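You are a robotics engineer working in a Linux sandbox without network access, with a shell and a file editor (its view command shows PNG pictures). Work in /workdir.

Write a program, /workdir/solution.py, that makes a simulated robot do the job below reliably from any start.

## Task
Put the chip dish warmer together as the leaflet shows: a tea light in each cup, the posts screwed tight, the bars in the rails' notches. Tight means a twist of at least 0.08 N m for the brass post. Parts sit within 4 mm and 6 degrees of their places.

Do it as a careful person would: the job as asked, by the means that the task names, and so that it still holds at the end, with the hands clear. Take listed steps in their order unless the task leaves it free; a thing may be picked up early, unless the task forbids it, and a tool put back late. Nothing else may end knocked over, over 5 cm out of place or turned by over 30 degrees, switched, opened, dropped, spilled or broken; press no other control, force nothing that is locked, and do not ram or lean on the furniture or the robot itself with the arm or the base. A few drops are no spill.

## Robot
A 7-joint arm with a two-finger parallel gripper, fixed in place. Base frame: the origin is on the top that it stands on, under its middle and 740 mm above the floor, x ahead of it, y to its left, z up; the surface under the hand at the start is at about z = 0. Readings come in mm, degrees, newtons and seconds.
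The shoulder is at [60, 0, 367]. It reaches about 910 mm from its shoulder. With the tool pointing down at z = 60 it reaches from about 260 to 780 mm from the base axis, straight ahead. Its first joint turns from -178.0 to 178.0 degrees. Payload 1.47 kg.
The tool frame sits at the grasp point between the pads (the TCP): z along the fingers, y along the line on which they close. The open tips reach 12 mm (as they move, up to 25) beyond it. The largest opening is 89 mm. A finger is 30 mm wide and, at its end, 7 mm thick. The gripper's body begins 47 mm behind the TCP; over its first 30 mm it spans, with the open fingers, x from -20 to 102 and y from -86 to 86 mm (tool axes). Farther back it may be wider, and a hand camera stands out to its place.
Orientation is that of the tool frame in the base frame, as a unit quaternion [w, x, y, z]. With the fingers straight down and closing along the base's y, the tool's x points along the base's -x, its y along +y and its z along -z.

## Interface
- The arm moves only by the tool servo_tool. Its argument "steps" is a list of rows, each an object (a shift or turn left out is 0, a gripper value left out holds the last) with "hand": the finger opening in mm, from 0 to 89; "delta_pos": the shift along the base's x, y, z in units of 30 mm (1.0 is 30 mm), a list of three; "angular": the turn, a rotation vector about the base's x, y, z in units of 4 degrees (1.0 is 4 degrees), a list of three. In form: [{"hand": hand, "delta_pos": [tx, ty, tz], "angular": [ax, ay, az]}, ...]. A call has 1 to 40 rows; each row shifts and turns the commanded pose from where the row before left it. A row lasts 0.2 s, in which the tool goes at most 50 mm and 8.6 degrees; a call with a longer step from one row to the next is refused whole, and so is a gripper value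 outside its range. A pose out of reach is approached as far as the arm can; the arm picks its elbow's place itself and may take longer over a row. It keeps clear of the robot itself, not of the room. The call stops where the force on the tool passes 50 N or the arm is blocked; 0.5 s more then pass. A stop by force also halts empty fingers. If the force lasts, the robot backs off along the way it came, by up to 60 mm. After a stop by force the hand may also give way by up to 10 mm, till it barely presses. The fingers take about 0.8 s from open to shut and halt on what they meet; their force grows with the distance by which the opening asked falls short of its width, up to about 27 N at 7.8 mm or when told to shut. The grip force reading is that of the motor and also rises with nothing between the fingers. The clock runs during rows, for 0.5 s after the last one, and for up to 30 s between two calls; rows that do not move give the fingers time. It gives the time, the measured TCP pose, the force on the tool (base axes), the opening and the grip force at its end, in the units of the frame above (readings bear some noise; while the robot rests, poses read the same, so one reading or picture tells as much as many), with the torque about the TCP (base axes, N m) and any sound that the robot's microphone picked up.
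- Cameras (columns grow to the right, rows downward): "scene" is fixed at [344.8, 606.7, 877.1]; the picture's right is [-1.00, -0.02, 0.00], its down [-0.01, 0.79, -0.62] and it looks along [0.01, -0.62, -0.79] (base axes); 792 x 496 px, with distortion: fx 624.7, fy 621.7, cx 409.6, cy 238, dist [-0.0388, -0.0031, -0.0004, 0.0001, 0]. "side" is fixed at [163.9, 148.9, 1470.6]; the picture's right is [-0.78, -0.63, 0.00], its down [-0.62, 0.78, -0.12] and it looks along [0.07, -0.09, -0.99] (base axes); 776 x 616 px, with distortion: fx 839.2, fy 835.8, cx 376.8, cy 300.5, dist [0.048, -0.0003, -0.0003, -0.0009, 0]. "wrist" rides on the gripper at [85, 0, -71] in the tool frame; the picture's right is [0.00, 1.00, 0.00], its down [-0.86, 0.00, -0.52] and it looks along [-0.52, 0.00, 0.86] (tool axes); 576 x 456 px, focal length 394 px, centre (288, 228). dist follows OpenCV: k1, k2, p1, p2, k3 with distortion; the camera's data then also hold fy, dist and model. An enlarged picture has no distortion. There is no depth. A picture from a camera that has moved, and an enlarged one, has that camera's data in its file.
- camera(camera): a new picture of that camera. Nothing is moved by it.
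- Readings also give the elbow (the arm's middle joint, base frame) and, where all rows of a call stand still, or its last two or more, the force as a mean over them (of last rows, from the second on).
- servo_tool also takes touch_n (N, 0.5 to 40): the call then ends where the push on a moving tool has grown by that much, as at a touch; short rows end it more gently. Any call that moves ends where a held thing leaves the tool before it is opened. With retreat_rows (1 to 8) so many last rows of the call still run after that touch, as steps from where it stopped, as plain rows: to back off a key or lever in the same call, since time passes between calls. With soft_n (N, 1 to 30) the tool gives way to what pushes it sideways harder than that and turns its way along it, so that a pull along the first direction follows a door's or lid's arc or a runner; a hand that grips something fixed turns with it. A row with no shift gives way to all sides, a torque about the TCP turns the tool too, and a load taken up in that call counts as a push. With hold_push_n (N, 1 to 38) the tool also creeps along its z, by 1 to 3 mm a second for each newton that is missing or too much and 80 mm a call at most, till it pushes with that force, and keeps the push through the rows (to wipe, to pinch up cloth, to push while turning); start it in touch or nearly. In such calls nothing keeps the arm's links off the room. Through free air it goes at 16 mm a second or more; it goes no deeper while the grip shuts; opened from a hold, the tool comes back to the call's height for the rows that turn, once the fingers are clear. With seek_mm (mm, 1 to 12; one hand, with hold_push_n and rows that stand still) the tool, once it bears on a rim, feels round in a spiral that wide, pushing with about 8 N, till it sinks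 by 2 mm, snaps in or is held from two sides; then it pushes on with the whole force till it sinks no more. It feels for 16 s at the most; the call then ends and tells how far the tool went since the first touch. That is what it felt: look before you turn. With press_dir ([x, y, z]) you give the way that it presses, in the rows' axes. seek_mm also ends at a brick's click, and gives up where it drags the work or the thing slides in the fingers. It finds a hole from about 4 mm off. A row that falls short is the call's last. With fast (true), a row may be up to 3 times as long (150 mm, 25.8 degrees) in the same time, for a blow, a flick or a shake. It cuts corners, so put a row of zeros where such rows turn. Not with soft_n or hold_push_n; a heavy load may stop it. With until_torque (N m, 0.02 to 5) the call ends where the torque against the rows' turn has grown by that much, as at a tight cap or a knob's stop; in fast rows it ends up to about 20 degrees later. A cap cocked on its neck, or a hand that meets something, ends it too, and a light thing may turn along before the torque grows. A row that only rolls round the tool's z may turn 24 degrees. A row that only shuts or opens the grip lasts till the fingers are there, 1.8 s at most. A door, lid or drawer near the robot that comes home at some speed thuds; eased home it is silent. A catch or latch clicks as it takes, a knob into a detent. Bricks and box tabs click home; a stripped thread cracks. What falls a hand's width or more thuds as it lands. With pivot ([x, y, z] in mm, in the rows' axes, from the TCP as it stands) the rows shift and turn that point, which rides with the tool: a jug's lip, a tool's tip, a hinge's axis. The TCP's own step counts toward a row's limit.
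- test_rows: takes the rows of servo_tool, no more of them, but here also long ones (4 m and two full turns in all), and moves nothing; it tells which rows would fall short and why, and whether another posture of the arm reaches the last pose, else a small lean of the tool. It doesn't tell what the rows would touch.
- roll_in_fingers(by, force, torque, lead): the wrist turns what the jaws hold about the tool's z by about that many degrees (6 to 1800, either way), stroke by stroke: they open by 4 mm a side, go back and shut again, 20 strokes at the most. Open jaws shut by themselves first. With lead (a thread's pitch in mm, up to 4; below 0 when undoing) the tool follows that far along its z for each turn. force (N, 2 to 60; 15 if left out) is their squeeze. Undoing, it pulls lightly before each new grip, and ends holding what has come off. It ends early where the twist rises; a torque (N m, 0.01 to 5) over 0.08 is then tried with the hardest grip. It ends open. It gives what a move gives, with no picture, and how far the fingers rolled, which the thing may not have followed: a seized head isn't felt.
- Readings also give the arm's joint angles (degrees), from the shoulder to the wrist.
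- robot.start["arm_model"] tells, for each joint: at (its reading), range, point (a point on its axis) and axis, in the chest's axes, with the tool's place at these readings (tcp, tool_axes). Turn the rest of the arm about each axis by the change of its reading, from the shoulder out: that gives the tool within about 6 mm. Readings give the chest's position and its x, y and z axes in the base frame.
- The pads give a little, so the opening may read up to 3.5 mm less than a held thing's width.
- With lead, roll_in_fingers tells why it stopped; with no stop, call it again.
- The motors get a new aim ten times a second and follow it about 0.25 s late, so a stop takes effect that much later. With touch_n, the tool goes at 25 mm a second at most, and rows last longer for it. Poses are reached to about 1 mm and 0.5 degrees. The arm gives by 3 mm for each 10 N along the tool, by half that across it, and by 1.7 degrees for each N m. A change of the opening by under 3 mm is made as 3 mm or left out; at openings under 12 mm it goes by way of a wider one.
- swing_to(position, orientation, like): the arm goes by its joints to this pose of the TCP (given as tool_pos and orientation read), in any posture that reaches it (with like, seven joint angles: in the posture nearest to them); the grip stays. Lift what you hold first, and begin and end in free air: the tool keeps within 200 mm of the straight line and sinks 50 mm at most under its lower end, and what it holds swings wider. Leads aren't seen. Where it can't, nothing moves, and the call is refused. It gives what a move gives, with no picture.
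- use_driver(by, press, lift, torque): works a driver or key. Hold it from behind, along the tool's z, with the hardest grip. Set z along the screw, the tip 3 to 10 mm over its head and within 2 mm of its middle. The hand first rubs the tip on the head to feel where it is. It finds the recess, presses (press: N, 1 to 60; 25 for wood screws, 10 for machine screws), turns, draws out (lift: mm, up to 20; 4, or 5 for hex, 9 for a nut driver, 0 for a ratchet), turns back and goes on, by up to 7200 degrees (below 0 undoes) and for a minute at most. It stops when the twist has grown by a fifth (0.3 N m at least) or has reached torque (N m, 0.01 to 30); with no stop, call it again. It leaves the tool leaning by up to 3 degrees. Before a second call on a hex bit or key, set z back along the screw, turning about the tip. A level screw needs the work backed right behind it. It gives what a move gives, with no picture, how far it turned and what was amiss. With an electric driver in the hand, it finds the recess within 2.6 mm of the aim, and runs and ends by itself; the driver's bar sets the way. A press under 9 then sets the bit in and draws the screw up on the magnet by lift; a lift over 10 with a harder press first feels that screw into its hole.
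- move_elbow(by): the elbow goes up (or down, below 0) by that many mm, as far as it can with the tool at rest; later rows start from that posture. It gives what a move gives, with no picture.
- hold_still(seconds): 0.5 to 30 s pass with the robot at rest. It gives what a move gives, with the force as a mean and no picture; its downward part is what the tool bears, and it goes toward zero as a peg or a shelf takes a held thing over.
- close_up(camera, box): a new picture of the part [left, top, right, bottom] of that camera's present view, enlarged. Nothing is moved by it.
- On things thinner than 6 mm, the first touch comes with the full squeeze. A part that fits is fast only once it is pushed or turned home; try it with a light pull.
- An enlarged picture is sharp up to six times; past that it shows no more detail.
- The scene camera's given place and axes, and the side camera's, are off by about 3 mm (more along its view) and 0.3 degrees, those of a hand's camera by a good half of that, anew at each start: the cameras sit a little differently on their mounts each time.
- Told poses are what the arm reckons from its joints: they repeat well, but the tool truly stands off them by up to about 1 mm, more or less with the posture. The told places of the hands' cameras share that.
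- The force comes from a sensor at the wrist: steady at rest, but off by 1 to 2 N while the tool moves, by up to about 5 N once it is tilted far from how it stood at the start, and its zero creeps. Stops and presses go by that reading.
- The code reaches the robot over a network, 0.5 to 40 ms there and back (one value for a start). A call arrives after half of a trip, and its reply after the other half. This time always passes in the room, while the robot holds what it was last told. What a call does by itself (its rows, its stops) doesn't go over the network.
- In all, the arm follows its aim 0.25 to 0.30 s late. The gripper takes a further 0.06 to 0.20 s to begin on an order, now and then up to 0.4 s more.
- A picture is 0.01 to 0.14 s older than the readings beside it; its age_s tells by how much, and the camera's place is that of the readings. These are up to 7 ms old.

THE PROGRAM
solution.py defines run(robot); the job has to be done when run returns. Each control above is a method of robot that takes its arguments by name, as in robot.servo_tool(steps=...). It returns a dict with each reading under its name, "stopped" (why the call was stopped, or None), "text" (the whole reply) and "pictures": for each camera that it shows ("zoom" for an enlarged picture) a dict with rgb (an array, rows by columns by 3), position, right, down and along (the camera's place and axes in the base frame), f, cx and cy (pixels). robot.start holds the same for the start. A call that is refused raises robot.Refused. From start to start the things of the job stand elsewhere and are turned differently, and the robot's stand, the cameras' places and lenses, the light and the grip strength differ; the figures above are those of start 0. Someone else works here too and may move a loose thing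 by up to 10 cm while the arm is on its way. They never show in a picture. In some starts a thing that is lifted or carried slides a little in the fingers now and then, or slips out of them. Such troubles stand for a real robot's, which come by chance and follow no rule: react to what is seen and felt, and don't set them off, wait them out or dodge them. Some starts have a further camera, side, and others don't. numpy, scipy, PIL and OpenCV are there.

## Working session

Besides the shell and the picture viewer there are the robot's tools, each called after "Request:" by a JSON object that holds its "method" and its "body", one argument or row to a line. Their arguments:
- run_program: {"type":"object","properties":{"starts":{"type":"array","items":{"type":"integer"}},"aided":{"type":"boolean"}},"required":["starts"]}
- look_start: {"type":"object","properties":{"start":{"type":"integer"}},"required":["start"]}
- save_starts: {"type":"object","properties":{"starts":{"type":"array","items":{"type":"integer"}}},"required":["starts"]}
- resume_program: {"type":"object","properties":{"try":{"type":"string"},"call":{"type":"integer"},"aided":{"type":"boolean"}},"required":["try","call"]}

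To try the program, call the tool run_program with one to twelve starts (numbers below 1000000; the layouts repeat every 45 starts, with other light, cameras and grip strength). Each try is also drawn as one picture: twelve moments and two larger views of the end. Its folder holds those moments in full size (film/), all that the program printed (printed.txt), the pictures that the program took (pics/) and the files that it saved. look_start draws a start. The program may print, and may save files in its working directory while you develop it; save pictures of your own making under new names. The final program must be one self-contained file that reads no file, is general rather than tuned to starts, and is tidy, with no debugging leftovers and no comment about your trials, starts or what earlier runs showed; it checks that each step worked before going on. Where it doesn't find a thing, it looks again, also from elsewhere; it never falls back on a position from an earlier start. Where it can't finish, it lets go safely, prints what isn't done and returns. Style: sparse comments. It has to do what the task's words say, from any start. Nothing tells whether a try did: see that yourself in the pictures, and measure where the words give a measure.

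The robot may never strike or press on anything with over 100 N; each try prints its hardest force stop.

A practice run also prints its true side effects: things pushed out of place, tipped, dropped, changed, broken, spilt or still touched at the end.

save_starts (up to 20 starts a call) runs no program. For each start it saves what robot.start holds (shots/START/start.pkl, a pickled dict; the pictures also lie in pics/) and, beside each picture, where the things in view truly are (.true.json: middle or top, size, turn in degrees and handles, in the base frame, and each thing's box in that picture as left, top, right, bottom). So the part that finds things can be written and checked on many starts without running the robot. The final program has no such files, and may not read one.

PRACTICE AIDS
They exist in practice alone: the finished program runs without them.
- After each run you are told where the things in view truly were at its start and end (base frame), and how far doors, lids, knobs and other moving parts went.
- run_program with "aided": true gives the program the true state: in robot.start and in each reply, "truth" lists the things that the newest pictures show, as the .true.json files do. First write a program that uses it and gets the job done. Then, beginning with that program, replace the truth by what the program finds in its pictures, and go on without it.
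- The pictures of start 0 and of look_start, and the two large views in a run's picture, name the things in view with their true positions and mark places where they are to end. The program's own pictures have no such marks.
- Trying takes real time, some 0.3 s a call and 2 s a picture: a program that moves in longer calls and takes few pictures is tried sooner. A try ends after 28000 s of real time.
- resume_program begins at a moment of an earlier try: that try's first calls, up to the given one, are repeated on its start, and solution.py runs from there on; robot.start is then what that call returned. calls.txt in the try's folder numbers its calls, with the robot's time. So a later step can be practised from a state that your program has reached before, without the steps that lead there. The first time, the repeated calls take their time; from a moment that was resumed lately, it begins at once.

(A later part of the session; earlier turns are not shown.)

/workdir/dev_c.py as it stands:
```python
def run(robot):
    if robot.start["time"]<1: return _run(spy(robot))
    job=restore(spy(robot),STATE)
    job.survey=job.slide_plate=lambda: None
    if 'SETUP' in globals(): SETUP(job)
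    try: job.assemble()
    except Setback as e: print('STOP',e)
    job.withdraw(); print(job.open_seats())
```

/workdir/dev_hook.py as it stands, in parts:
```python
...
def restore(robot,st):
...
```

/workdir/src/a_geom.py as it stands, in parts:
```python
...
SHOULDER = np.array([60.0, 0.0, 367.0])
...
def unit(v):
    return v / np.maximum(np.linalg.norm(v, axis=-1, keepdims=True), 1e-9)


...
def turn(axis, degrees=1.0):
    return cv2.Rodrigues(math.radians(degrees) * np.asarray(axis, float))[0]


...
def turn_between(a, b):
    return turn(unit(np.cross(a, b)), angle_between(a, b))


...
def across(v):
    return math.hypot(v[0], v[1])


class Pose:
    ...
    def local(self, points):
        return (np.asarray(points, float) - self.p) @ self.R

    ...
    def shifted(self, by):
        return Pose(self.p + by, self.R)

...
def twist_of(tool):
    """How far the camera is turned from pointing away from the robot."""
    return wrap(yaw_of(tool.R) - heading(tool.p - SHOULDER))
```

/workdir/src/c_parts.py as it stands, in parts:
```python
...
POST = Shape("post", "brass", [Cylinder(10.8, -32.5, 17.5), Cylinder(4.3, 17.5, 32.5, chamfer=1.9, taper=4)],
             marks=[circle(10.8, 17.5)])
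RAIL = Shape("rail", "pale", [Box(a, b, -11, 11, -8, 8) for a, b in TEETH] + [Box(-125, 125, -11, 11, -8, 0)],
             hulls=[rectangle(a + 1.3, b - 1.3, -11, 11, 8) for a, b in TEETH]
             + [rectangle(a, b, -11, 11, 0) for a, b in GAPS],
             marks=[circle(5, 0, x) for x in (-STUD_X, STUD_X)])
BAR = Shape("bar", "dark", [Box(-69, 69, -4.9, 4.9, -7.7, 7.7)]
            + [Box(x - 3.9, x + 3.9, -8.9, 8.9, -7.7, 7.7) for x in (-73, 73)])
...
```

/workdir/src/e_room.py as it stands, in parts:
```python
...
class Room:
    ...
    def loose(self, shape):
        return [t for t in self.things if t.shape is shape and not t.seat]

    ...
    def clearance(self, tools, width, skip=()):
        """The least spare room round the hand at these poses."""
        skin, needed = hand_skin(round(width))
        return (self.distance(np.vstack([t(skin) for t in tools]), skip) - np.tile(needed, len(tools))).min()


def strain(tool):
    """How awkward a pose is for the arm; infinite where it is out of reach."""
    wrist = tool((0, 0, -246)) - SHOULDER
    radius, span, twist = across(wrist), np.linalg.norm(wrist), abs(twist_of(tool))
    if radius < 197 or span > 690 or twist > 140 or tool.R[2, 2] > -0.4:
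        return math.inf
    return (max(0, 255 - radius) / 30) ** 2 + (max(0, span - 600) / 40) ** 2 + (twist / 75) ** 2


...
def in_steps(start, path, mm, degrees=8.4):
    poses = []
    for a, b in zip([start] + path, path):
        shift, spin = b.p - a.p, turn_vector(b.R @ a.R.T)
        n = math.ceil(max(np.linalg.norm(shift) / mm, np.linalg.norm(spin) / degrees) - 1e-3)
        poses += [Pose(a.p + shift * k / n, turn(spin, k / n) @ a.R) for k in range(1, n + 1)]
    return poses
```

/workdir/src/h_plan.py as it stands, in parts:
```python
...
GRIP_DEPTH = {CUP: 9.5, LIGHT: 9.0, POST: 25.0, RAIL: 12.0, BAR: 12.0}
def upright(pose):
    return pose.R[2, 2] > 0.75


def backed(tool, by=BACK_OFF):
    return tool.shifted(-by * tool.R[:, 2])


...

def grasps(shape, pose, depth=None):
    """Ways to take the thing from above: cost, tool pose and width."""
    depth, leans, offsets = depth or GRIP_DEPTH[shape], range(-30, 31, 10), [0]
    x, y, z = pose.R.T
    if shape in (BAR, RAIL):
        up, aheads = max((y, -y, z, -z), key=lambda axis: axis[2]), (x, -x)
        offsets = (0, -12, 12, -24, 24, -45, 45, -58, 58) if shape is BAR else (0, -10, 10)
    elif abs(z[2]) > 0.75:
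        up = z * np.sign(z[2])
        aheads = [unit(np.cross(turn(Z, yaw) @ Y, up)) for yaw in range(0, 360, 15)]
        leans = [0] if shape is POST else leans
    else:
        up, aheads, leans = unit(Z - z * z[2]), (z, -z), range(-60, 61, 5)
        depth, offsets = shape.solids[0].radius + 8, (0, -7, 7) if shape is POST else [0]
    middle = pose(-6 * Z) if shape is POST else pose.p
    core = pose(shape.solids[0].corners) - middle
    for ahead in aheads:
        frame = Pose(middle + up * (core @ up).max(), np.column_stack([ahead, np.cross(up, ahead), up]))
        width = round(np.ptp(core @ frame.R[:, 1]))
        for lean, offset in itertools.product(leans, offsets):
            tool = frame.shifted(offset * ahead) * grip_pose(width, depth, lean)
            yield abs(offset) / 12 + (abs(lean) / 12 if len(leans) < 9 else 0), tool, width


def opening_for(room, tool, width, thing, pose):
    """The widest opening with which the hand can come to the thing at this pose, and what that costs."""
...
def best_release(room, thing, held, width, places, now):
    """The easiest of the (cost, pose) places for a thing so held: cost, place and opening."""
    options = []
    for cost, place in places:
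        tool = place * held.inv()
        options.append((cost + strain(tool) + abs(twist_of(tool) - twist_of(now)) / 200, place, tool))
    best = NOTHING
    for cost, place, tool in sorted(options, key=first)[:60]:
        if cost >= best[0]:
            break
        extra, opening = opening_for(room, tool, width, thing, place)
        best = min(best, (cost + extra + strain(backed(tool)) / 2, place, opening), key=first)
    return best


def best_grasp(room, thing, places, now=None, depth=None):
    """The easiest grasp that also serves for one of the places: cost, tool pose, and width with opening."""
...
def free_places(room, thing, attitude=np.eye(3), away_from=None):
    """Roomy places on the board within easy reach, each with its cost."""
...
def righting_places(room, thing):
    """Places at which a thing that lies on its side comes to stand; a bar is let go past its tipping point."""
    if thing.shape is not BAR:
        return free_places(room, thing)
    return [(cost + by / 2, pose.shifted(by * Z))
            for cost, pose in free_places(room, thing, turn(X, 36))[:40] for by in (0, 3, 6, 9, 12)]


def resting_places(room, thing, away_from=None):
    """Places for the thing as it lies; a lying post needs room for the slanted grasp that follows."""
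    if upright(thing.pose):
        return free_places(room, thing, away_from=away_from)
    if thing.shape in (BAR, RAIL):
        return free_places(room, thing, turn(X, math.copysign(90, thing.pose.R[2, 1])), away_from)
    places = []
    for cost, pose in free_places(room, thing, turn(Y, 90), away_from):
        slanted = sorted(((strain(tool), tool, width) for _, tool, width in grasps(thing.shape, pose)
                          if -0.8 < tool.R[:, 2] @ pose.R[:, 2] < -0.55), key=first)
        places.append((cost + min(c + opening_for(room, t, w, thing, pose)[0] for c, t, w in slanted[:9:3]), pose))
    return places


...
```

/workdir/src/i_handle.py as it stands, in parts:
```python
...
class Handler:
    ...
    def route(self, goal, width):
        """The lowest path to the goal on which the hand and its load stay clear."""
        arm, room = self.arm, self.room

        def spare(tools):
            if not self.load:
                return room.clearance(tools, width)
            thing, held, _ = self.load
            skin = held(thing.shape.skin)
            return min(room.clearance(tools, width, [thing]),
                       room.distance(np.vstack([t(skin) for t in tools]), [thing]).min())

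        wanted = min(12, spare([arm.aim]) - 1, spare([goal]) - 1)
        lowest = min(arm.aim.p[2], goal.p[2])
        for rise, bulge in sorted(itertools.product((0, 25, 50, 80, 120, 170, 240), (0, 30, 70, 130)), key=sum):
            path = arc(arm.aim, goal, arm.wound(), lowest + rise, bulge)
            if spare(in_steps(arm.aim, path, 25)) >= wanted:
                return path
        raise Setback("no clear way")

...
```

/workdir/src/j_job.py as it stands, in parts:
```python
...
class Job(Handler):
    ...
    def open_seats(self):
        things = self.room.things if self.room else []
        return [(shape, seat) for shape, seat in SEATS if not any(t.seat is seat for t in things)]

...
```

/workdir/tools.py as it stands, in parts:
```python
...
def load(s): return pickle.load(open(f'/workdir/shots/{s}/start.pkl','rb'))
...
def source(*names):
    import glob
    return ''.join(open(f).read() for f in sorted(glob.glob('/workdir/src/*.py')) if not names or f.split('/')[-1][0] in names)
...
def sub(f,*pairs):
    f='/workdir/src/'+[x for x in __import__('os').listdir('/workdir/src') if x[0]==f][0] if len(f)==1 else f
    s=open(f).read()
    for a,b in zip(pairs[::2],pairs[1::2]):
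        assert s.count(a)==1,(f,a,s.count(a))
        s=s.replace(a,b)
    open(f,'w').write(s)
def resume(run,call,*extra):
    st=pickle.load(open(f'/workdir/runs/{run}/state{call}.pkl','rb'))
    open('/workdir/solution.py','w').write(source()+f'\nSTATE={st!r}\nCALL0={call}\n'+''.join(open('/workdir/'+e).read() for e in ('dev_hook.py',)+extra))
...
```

View /workdir/v/a.png

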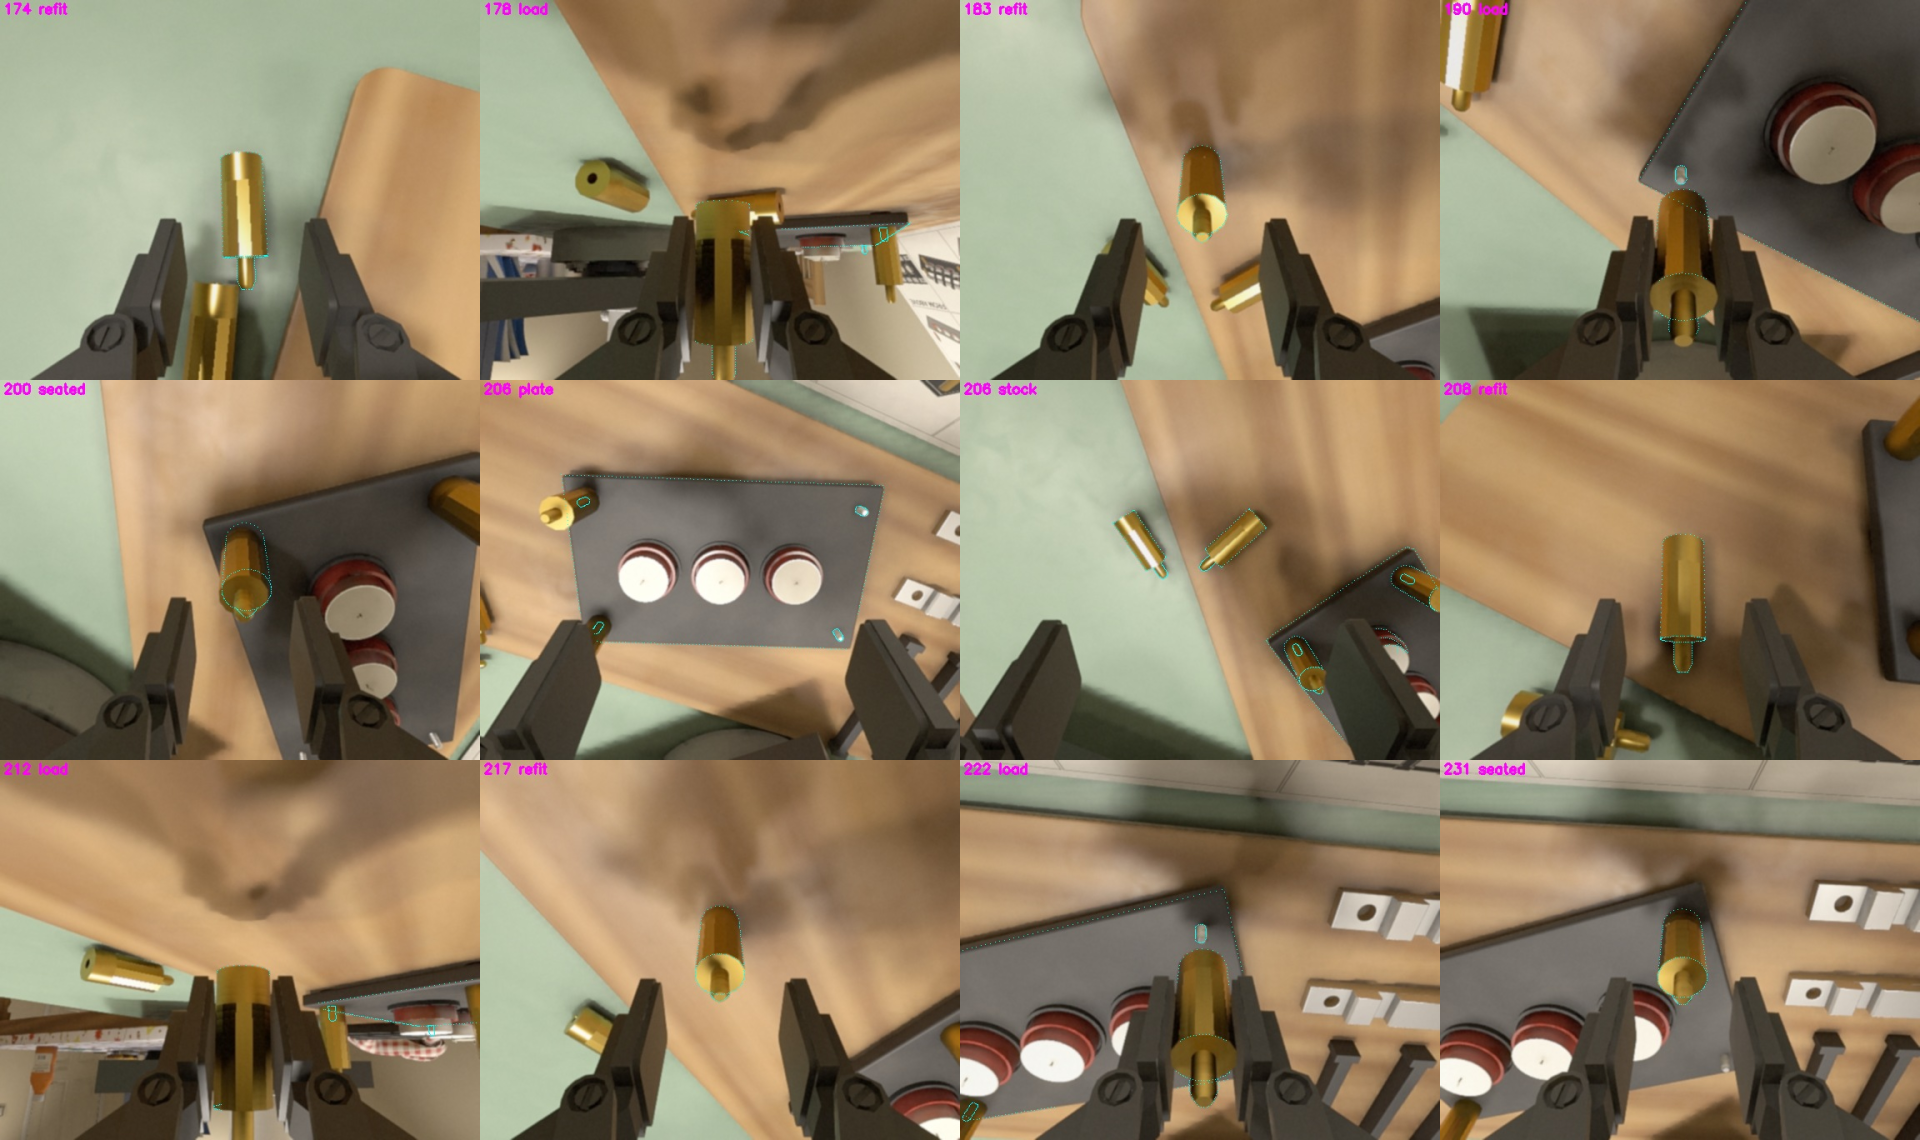

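```bash
cd /workdir && cat > off.py <<'E'
from tools import *
G={}; exec(source()+open('dev_hook.py').read(),G); globals().update(G)
import time,glob
np.set_printoptions(suppress=True,linewidth=200)
def job_at(run,call):
    st=pickle.load(open(f'runs/{run}/state{call}.pkl','rb'))
    class R: start=load(0)
    return restore(R,st)
E
python3 - <<'E'
from off import *
job=job_at('019_start0',260); room=job.room; t=room.loose(POST)[0]; print(t.pose.p,t.pose.R[:,2],room.board.local(t.pose.p))
t0=time.time(); pl=resting_places(room,t); print(len(pl),sorted(round(c,1) for c,_ in pl)[:10],time.time()-t0)
for c,tool,w in grasps(POST,t.pose):
    lean=round(math.degrees(math.asin(tool.R[2,0])))
    if c==0 and lean%10==0 and strain(tool)<99: print(lean,round(twist_of(tool)),round(strain(tool),1),w,opening_for(room,tool,w,t,t.pose),round(room.clearance([tool],w,[t]),1),round(room.clearance([tool],w+9,[t]),1))
E
```

```text
[308.98780412 180.78961627  10.76181076] [-0.5157535  -0.85673702 -0.00008759] [225.51955544 158.13911158   0.7353851 ]
204 [np.float64(0.8), np.float64(0.8), np.float64(0.8), np.float64(0.9), np.float64(0.9), np.float64(0.9), np.float64(0.9), np.float64(0.9), np.float64(1.0), np.float64(1.0)] 1.3840563297271729
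-60 22 0.1 22 (inf, None) -40.9 -40.9
-50 22 0.1 22 (inf, None) -20.4 -20.4
-40 22 0.1 22 (np.int64(3), 37) 0.5 0.5
-30 22 0.1 22 (np.int64(1), 37) 1.8 2.1
-20 22 0.1 22 (np.int64(1), 37) 1.8 2.1
-10 22 0.1 22 (np.int64(3), 31) 1.8 2.1
0 23 0.1 22 (np.int64(5), 31) 1.8 2.1
10 23 0.1 22 (np.int64(3), 37) 1.8 2.1
20 23 0.6 22 (np.int64(3), 37) 1.8 2.1
30 23 3.4 22 (np.int64(3), 37) 1.8 2.1
```

```bash
cd /workdir && python3 - <<'E'
from tools import *
sub('h','''def grasps(shape, pose, depth=None):
    """Ways to take the thing from above: cost, tool pose and width."""
    depth, leans, offsets = depth or GRIP_DEPTH[shape], range(-30, 31, 10), [0]
    x, y, z = pose.R.T
    if shape in (BAR, RAIL):
        up, aheads = max((y, -y, z, -z), key=lambda axis: axis[2]), (x, -x)
        offsets = (0, -12, 12, -24, 24, -45, 45, -58, 58) if shape is BAR else (0, -10, 10)
    elif abs(z[2]) > 0.75:
        up = z * np.sign(z[2])
        aheads = [unit(np.cross(turn(Z, yaw) @ Y, up)) for yaw in range(0, 360, 15)]
        leans = [0] if shape is POST else leans
    else:
        up, aheads, leans = unit(Z - z * z[2]), (z, -z), range(-60, 61, 5)
''','''def top_side(shape, pose):
    """The direction that will point up when the thing rests level, as it lies now."""
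    _, y, z = pose.R.T
    if upright(pose):
        return z
    return y * np.sign(y[2]) if shape in (BAR, RAIL) else unit(Z - z * z[2])


def grasps(shape, pose, depth=None):
    """Ways to take the thing from above: cost, tool pose and width."""
    depth, leans, offsets = depth or GRIP_DEPTH[shape], range(-30, 31, 10), [0]
    x, _, z = pose.R.T
    up = top_side(shape, pose)
    if shape in (BAR, RAIL):
        aheads, offsets = (x, -x), (0, -12, 12, -24, 24, -45, 45, -58, 58) if shape is BAR else (0, -10, 10)
    elif upright(pose):
        aheads = [unit(np.cross(turn(Z, yaw) @ Y, up)) for yaw in range(0, 360, 15)]
        leans = [0] if shape is POST else leans
    else:
        aheads, leans = (z, -z), range(-60, 61, 5)
''','''    if upright(thing.pose):
        return free_places(room, thing, away_from=away_from)
    if thing.shape in (BAR, RAIL):
        return free_places(room, thing, turn(X, math.copysign(90, thing.pose.R[2, 1])), away_from)
    places = []
    for cost, pose in free_places(room, thing, turn(Y, 90), away_from):
''','''    free = free_places(room, thing, turn_between(top_side(thing.shape, thing.pose) @ thing.pose.R, Z), away_from)
    if upright(thing.pose) or thing.shape is not POST:
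        return free
    places = []
    for cost, pose in free:
''','''free_places(room, thing, turn(X, 36))[:40]''','''free_places(room, thing, turn(X, math.copysign(36, thing.pose.R[2, 1])))[:40]''','''    return [(cost + by / 2, pose.shifted(by * Z))
            for cost, pose in free_places(room, thing, turn(X, math.copysign(36, thing.pose.R[2, 1])))[:40] for by in (0, 3, 6, 9, 12)]''','''    tipped = free_places(room, thing, turn(X, math.copysign(36, thing.pose.R[2, 1])))
    return [(cost + by / 2, pose.shifted(by * Z)) for cost, pose in tipped[:40] for by in (0, 3, 6, 9, 12)]''',
'''    for cost, place, tool in sorted(options, key=first)[:60]:''','''    for cost, place, tool in sorted(options, key=first)[:100]:''')
sub('e','''def strain(tool):
    """How awkward a pose is for the arm; infinite where it is out of reach."""
    wrist = tool((0, 0, -246)) - SHOULDER
''','''def wrist_of(tool):
    return tool((0, 0, -246)) - SHOULDER


def strain(tool):
    """How awkward a pose is for the arm; infinite where it is out of reach."""
    wrist = wrist_of(tool)
''')
sub('i','''        lowest = min(arm.aim.p[2], goal.p[2])
''','''        nearest = min(215, across(wrist_of(arm.aim)) - 3, across(wrist_of(goal)) - 3)
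        lowest = min(arm.aim.p[2], goal.p[2])
''','''            if spare(in_steps(arm.aim, path, 25)) >= wanted:
''','''            tools = in_steps(arm.aim, path, 25) or [goal]
            if min(across(wrist_of(t)) for t in tools) >= nearest and spare(tools) >= wanted:
''')
sub('j','by=1400','by=1800')
sub('/workdir/dev_c.py','print(job.open_seats())','print([s.name for s,_ in job.open_seats()])')
resume('019_start0',231,'dev_c.py')
E
python3 - <<'E'
from off import *
job=job_at('019_start0',231); room=job.room; t=room.loose(POST)[0]
print(best_grasp(room,t,righting_places(room,t))[0], best_grasp(room,t,resting_places(room,t))[0])
job=job_at('019_start0',200); room=job.room; t=min(room.loose(POST),key=lambda t:t.pose.p[1]); c,tool,w=best_grasp(room,t,righting_places(room,t))
path=job.route(backed(tool),44); print([(round(across(wrist_of(p))),round(twist_of(p)),round(p.p[2])) for p in path])
print(open('runs/019_start0/calls.txt').read().split('\n')[195:204])
E
```

```text
inf 1.987891576958205
Traceback (most recent call last):
  File "<stdin>", line 5, in <module>
  File "<string>", line 958, in route
Setback: no clear way
```

Request:
{"method": "resume_program", "body": {
  "try": "019_start0",
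  "call": 231,
  "aided": true
}}

```text
start 0: the program ran to its end; ended at 877 s after 78 calls; force stops 0; side effects: none; picture: runs/020_start0/film.png
truly, at the start (base frame, mm): candle cup middle [620.0, 124.0, 15.0], turned -32.0 degrees; tea light middle [545.0, 203.0, 16.0], turned 112.0 degrees; candle cup middle [513.0, 55.0, 17.0], turned -83.0 degrees; tea light middle [436.0, 100.0, 20.0], turned 110.0 degrees; candle cup middle [442.0, -94.0, 17.0], turned -171.0 degrees; tea light middle [611.0, 24.0, 20.0], turned -27.0 degrees; notched rail middle [168.0, -380.0, 18.0], turned -135.0 degrees; notched rail middle [122.0, -334.0, 18.0], turned -135.0 degrees; grid bar middle [99.0, -191.0, 18.0], turned -135.0 degrees; grid bar middle [59.0, -231.0, 18.0], turned -135.0 degrees; grid bar middle [20.0, -270.0, 18.0], turned -135.0 degrees; grid bar middle [-20.0, -310.0, 18.0], turned -135.0 degrees; brass post middle [442.0, 193.0, 21.0], turned -131.0 degrees; brass post middle [308.0, 181.0, 11.0], turned 149.0 degrees; brass post middle [350.0, 230.0, 11.0], turned 156.0 degrees; brass post middle [346.0, 114.0, 21.0], turned 80.0 degrees
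truly, at the end (base frame, mm): candle cup middle [320.0, -53.0, 31.0], turned -117.0 degrees; tea light middle [320.0, -52.0, 38.0], turned 115.0 degrees; candle cup middle [294.0, -106.0, 31.0], turned -170.0 degrees; tea light middle [270.0, -160.0, 38.0], turned 56.0 degrees; candle cup middle [269.0, -161.0, 31.0], turned 162.0 degrees; tea light middle [294.0, -106.0, 38.0], turned -54.0 degrees; notched rail middle [168.0, -380.0, 18.0], turned -135.0 degrees; notched rail middle [122.0, -334.0, 18.0], turned -135.0 degrees; grid bar middle [99.0, -191.0, 18.0], turned -135.0 degrees; grid bar middle [60.0, -230.0, 18.0], turned -135.0 degrees; grid bar middle [20.0, -270.0, 18.0], turned -135.0 degrees; grid bar middle [-20.0, -310.0, 18.0], turned -135.0 degrees; brass post middle [391.0, -34.0, 57.0], turned -37.0 degrees; brass post middle [224.0, -171.0, 35.0], turned 158.0 degrees; brass post middle [290.0, 15.0, 57.0], turned -174.0 degrees; brass post middle [297.0, -228.0, 57.0], turned -26.0 degrees
d post shift [ 0.1 -0.   0. ] [-0.   0.1 -0. ] e[-0.5  0.4 15.8] tilt 0/180 w 21.2 s0.43 f0.73
  #258 above 14.5 F [-4.2 -1.1 -1.4] J [  98.  -85. -132.  144. -100.   13.  -28.]
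-- #259 t=609 set down
  #261 refit post e[ 0.1 -0.1 -0.5] tilt 0/180 s0.31 f0.82
  #266 picked post at [405. 188.  43.] lean 0 twist 1 w 22.0 Fz -1.8
  #268 load post shift [-0.6 -0.  -0. ] [0. 0. 0.] e[-0.2  0.4  0.4] tilt 0/180 w 22.0 s0.27 f0.76
  #268 plate [-0.8 -0.9 -0. ] -0.15 s0.47 f0.99
  #273 above 8.5 F [-0.4  0.8  0.2] J [ 14. -64. -97. 169. -93.  64.  59.]
  #277 load post shift [ 0.1 -0.   0. ] [ 0. -0.  0.] e[-0.2  0.7  0.4] tilt 1/179 w 22.0 s0.23 f0.75
  #277 plate [ 0.2 -0.   0. ] -0.01 s0.46 f0.99
  #282 above 8.3 F [ 0.1  0.6 -0.4] J [ 15. -59. -97. 169. -91.  58.  58.]
  #283 servo_tool stopped: stopped in row 3: it sank and bears again, or is held from two sides; the commanded pose is now the measured o [-0.4, 1.2, 0.7]
  #286 roll_in_fingers stopped: the grip shut on nothing [-0.1, 0.6, 0.0]
Trying again: the post won't tighten.
  #292 plate [ 1.4 -0.1 -0. ] 0.02 s0.48 f0.94
  stock [('rai', 169, -380, 18), ('rai', 125, -333, 19), ('bar', -19, -310, 18), ('bar', 21, -270, 18), ('bar', 61, -231, 18), ('bar', 100, -191, 18), ('pos', 224, -171, 35)]
-- #292 t=856 recover 
Trying again: no way to take the post.
  #296 plate [ 0.4  0.2 -0.1] 0.13 s0.48 f0.99
  stock [('rai', 169, -380, 18), ('rai', 125, -333, 19), ('bar', -19, -310, 18), ('bar', 21, -270, 18), ('bar', 61, -231, 18), ('bar', 100, -191, 18), ('pos', 224, -171, 35)]
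-- #296 t=861 recover 
Trying again: no way to take the post.
  #300 plate [-0.3 -0.  -0.1] 0.03 s0.49 f0.99
  stock [('rai', 169, -380, 18), ('rai', 125, -333, 19), ('bar', -19, -310, 18), ('bar', 21, -270, 18), ('bar', 61, -231, 18), ('bar', 100, -191, 18), ('pos', 224, -171, 35)]
-- #300 t=866 recover 
Trying again: no way to take the post.
  #304 plate [ 0.2 -0.3 -0.1] -0.08 s0.48 f0.99
  stock [('rai', 169, -380, 18), ('rai', 125, -333, 19), ('bar', -19, -310, 18), ('bar', 21, -270, 18), ('bar', 61, -231, 18), ('bar', 100, -191, 18), ('pos', 224, -171, 35)]
-- #304 t=871 recover 
Trying again: no way to take the post.
  #308 plate [-0.3  0.6 -0.1] 0.1 s0.44 f0.99
  stock [('rai', 169, -380, 18), ('rai', 125, -333, 19), ('bar', -19, -310, 18), ('bar', 21, -270, 18), ('bar', 61, -231, 18), ('bar', 100, -191, 18), ('pos', 224, -171, 35)]
-- #308 t=875 recover 
STOP too many setbacks
['post', 'rail', 'rail', 'bar', 'bar', 'bar', 'bar']
```

```bash
cd /workdir && ls && wc -l src/*.py tools.py dev_*.py off.py
```

```text
base_exp.py
dev_a.py
dev_b.py
dev_c.py
dev_d.py
dev_hook.py
dev_survey.py
off.py
pics
plates.pkl
runs
shots
solution.py
src
start0
t1.py
t10.py
t11.py
t12.py
t13.py
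t14.py
t2.py
t3.py
t4.py
t5.py
t6.py
t7.py
t8.py
t8b.py
t9.py
tools.py
v
  106 src/a_geom.py
   62 src/b_shapes.py
   65 src/c_parts.py
  241 src/d_vision.py
   92 src/e_room.py
   81 src/f_arm.py
   97 src/g_find.py
  177 src/h_plan.py
  174 src/i_handle.py
  243 src/j_job.py
   74 tools.py
    9 dev_a.py
   18 dev_b.py
    8 dev_c.py
    2 dev_d.py
   76 dev_hook.py
   14 dev_survey.py
    8 off.py
 1547 total
```

```bash
cd /workdir && cat src/a_*.py src/b_*.py src/c_*.py
```

```text
"""Puts the chip dish warmer together: cups, tea lights, posts, rails, bars.

Parts are found and measured with the wrist camera by fitting their outlines to the pictures.
Lengths are in mm and angles in degrees, in the base frame unless said otherwise.
"""
import collections
import contextlib
import copy
import functools
import itertools
import math

import cv2
import numpy as np
from scipy.spatial.transform import Rotation

X, Y, Z = np.eye(3)
TABLE_TOP, BOARD_TOP, PLATE_TOP = 0.0, 10.0, 24.0
SHOULDER = np.array([60.0, 0.0, 367.0])


class Setback(Exception):
    """A step did not work; another go may."""


# ---------------------------------------------------------------- geometry

def first(entry):
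    return entry[0]


def unit(v):
    return v / np.maximum(np.linalg.norm(v, axis=-1, keepdims=True), 1e-9)


def wrap(degrees, period=360.0):
    return (degrees + period / 2) % period - period / 2


def turn(axis, degrees=1.0):
    return cv2.Rodrigues(math.radians(degrees) * np.asarray(axis, float))[0]


def turn_vector(R):
    return np.degrees(Rotation.from_matrix(R).as_rotvec())


def angle_between(a, b):
    return math.degrees(math.atan2(np.linalg.norm(np.cross(a, b)), np.dot(a, b)))


def turn_between(a, b):
    return turn(unit(np.cross(a, b)), angle_between(a, b))


def heading(v):
    return math.degrees(math.atan2(v[1], v[0]))


def across(v):
    return math.hypot(v[0], v[1])


class Pose:
    def __init__(self, p=(0, 0, 0), R=np.eye(3)):
        self.p, self.R = np.array(p, float), np.array(R, float)

    def __mul__(self, other):
        return Pose(self(other.p), self.R @ other.R)

    def __call__(self, points):
        return np.asarray(points, float) @ self.R.T + self.p

    def local(self, points):
        return (np.asarray(points, float) - self.p) @ self.R

    def inv(self):
        return Pose(-self.p @ self.R, self.R.T)

    def shifted(self, by):
        return Pose(self.p + by, self.R)

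    def turned(self, axis, degrees):
        return Pose(self.p, turn(axis, degrees) @ self.R)

    def near(self, other, mm, degrees):
        return (np.linalg.norm(self.p - other.p) <= mm
                and np.linalg.norm(turn_vector(self.R @ other.R.T)) <= degrees)


def flat(x, y, z, yaw=0.0):
    return Pose((x, y, z), turn(Z, yaw))


def facing(yaw, lean=0.0):
    """The tool pointing down with its camera toward `yaw`; a positive lean raises the camera's side."""
    return turn(Z, yaw) @ turn(X, 180) @ turn(Y, lean)


def yaw_of(R):
    return math.degrees(math.atan2(R[1, 0] + R[0, 1], R[0, 0] - R[1, 1]))


def twist_of(tool):
    """How far the camera is turned from pointing away from the robot."""
    return wrap(yaw_of(tool.R) - heading(tool.p - SHOULDER))


# ---------------------------------------------------------------- shapes

def circle(radius, z, x=0.0, y=0.0, n=32):
    a = np.linspace(0, 2 * np.pi, n, endpoint=False)
    return np.stack([x + radius * np.cos(a), y + radius * np.sin(a), np.full(n, float(z))], 1)


def rectangle(x0, x1, y0, y1, z):
    return np.array([(x0, y0, z), (x1, y0, z), (x1, y1, z), (x0, y1, z)], float)


class Box:
    def __init__(self, x0, x1, y0, y1, z0, z1):
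        self.low, self.high = np.array([x0, y0, z0], float), np.array([x1, y1, z1], float)
        self.corners = np.vstack([rectangle(x0, x1, y0, y1, z) for z in (z0, z1)])

    def distance(self, points):
        q = np.maximum(self.low - points, points - self.high)
        return np.linalg.norm(np.maximum(q, 0), axis=-1) + np.minimum(q.max(-1), 0)

    def skin(self, step):
        axes = [np.linspace(a, b, int((b - a) / step) + 2) for a, b in zip(self.low, self.high)]
        grid = np.stack(np.meshgrid(*axes), -1).reshape(-1, 3)
        return grid[self.distance(grid) > -1e-6]


class Cylinder:
    def __init__(self, radius, z0, z1, x=0.0, y=0.0, chamfer=0.0, taper=0.0):
        self.radius, self.z0, self.z1, self.x, self.y = radius, z0, z1, x, y
        rings = [(radius, z0), (radius, z1 - taper)] + [(radius - chamfer, z1)] * (taper > 0)
        self.corners = np.vstack([circle(r, z, x, y) for r, z in rings])

    def distance(self, points):
        side = np.hypot(points[..., 0] - self.x, points[..., 1] - self.y) - self.radius
        end = np.maximum(self.z0 - points[..., 2], points[..., 2] - self.z1)
        return np.hypot(np.maximum(side, 0), np.maximum(end, 0)) + np.minimum(np.maximum(side, end), 0)

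    def skin(self, step):
        heights = np.linspace(self.z0, self.z1, int((self.z1 - self.z0) / step) + 2)
        n = max(8, int(2 * np.pi * self.radius / step))
        return np.vstack([circle(self.radius, z, self.x, self.y, n) for z in heights])


class Shape:
    """Convex solids, the hulls that make up the coloured outline, and marks that show from above.
    Of a hollow shape's marks, the later ones show only through the first."""

    def __init__(self, name, colour, solids, hulls=None, marks=(), hollow=False):
        self.name, self.colour, self.solids, self.marks, self.hollow = name, colour, solids, list(marks), hollow
        self.hulls = [s.corners for s in solids] if hulls is None else hulls
        self.corners = np.vstack([s.corners for s in solids])
        self.radius = np.linalg.norm(self.corners, axis=1).max()
        self.bounds = Box(*np.stack([self.corners.min(0), self.corners.max(0)], 1).ravel())

    def distance(self, points):
        return np.min([s.distance(points) for s in self.solids], axis=0)

    def skin(self):
        return np.vstack([s.skin(7) for s in self.solids])


NOTCHES = (-75.0, -25.0, 25.0, 75.0)
RINGS = (-60.0, 0.0, 60.0)
STUD_X, STUD_Y, STUD_HEIGHT = 108.0, 56.0, 12.0
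STUDS = [(i * STUD_X, j * STUD_Y) for i in (1, -1) for j in (-1, 1)]
TEETH = [(-19.2, 19.2), (-69.2, -30.8), (30.8, 69.2), (-98, -80.8), (80.8, 98)]
GAPS = [(-125, -98), (98, 125)] + [(x - 5.8, x + 5.8) for x in NOTCHES]

CUP = Shape("cup", "red", [Cylinder(23, -7, 7)], marks=[circle(20, 5.6), circle(19.9, -3.2)], hollow=True)
LIGHT = Shape("tea light", "pale", [Cylinder(19, -9.5, 9.5)], hulls=[circle(18.9, 9.5)])
POST = Shape("post", "brass", [Cylinder(10.8, -32.5, 17.5), Cylinder(4.3, 17.5, 32.5, chamfer=1.9, taper=4)],
             marks=[circle(10.8, 17.5)])
RAIL = Shape("rail", "pale", [Box(a, b, -11, 11, -8, 8) for a, b in TEETH] + [Box(-125, 125, -11, 11, -8, 0)],
             hulls=[rectangle(a + 1.3, b - 1.3, -11, 11, 8) for a, b in TEETH]
             + [rectangle(a, b, -11, 11, 0) for a, b in GAPS],
             marks=[circle(5, 0, x) for x in (-STUD_X, STUD_X)])
BAR = Shape("bar", "dark", [Box(-69, 69, -4.9, 4.9, -7.7, 7.7)]
            + [Box(x - 3.9, x + 3.9, -8.9, 8.9, -7.7, 7.7) for x in (-73, 73)])
STUD = Shape("stud", "pale", [Cylinder(2.9, 0, STUD_HEIGHT, chamfer=0.9, taper=1.8)], marks=[circle(2, STUD_HEIGHT)])
PLATE = Shape("plate", "dark",
              [Box(-125, 125, -75, 75, -14, 0)] + [Cylinder(3, 0, STUD_HEIGHT, x, y) for x, y in STUDS],
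              hulls=[Box(-125, 125, -75, 75, -11, 0).corners], marks=[STUD.corners + (x, y, 0) for x, y in STUDS])
PLATE_FACE = Shape("plate", "dark", PLATE.solids, hulls=[rectangle(-125.1, 125.1, -75.1, 75.1, -1.2)], marks=PLATE.marks)

# The board and what stands behind it are given in the frame of the plate as it is first seen.
BOARD = Shape("board", "wood", [Box(-400, 400, -170, 130, -BOARD_TOP, 0)])
LEAFLET = Shape("leaflet", None, [Box(-212, 212, -8, 0, 0, 305)])
LEAFLET_PLACE = Pose((0, -193, -BOARD_TOP), turn(X, 30))
WALL = Shape("wall", None, [Box(-2000, 2000, -500, -400, -50, 1500)])
STAND = Shape("stand", None, [Box(-130, 135, -130, 205, 70, 95), Cylinder(116, 0, 70),
                              Cylinder(64, 95, 110, 60), Cylinder(55, 95, 300, 60)])


def tip_depth(width):
    """How far the finger tips reach beyond the TCP; the fingers swing on 55 mm links."""
    return math.sqrt(55.0 ** 2 - (width / 2 - 9) ** 2) - 30.1


def mirrored(x, y0, y1, z0, z1):
    return [Box(-x, x, y0, y1, z0, z1), Box(-x, x, -y1, -y0, z0, z1)]


@functools.lru_cache(None)
def fingers(width):
    y, tip = width / 2, tip_depth(width)
    return Shape("fingers", None, mirrored(15, y, y + 7.5, tip - 17, tip) + mirrored(15, y, y + 13, tip - 34, tip - 17)
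                 + mirrored(17, y, y + 22, tip - 52, tip - 34))


@functools.lru_cache(None)
def hand_skin(width):
    """Points on the hand and the wrist, each with the room that it needs."""
    knuckle = 54 + 0.36 * width
    body = (mirrored(20, 30, knuckle, -78, -38) + mirrored(18, width / 2 + 10, knuckle - 12, -40, -28)
            + [Box(-20, 20, -50, 50, -77, -47), Box(-38, 38, -50, 50, -150, -77), Box(-65, -20, -18, 18, -135, -77),
               Box(66, 104, -16, 16, -102, -56), Cylinder(55, -300, -150)])
    near, far = fingers(width).skin, np.vstack([s.skin(18) for s in body])
    return np.vstack([near, far]), np.repeat([1.0, 7.0], [len(near), len(far)])


# The open fingers as the wrist camera sees them; they tell how that camera sits on its mount.
OPEN_TIPS = Shape("finger tips", "dark", [Box(-15, 15, -52, 52, -30, 12)], hulls=[
    np.array([(i * x, side * y, z) for x, y, tip in ((13.5, 44.1, 9.95), (14.5, 46.8, 11.3), (14.5, 52.4, 11.3))
              for i in (-1, 1) for z in (-30, tip)]) for side in (-1, 1)])
```

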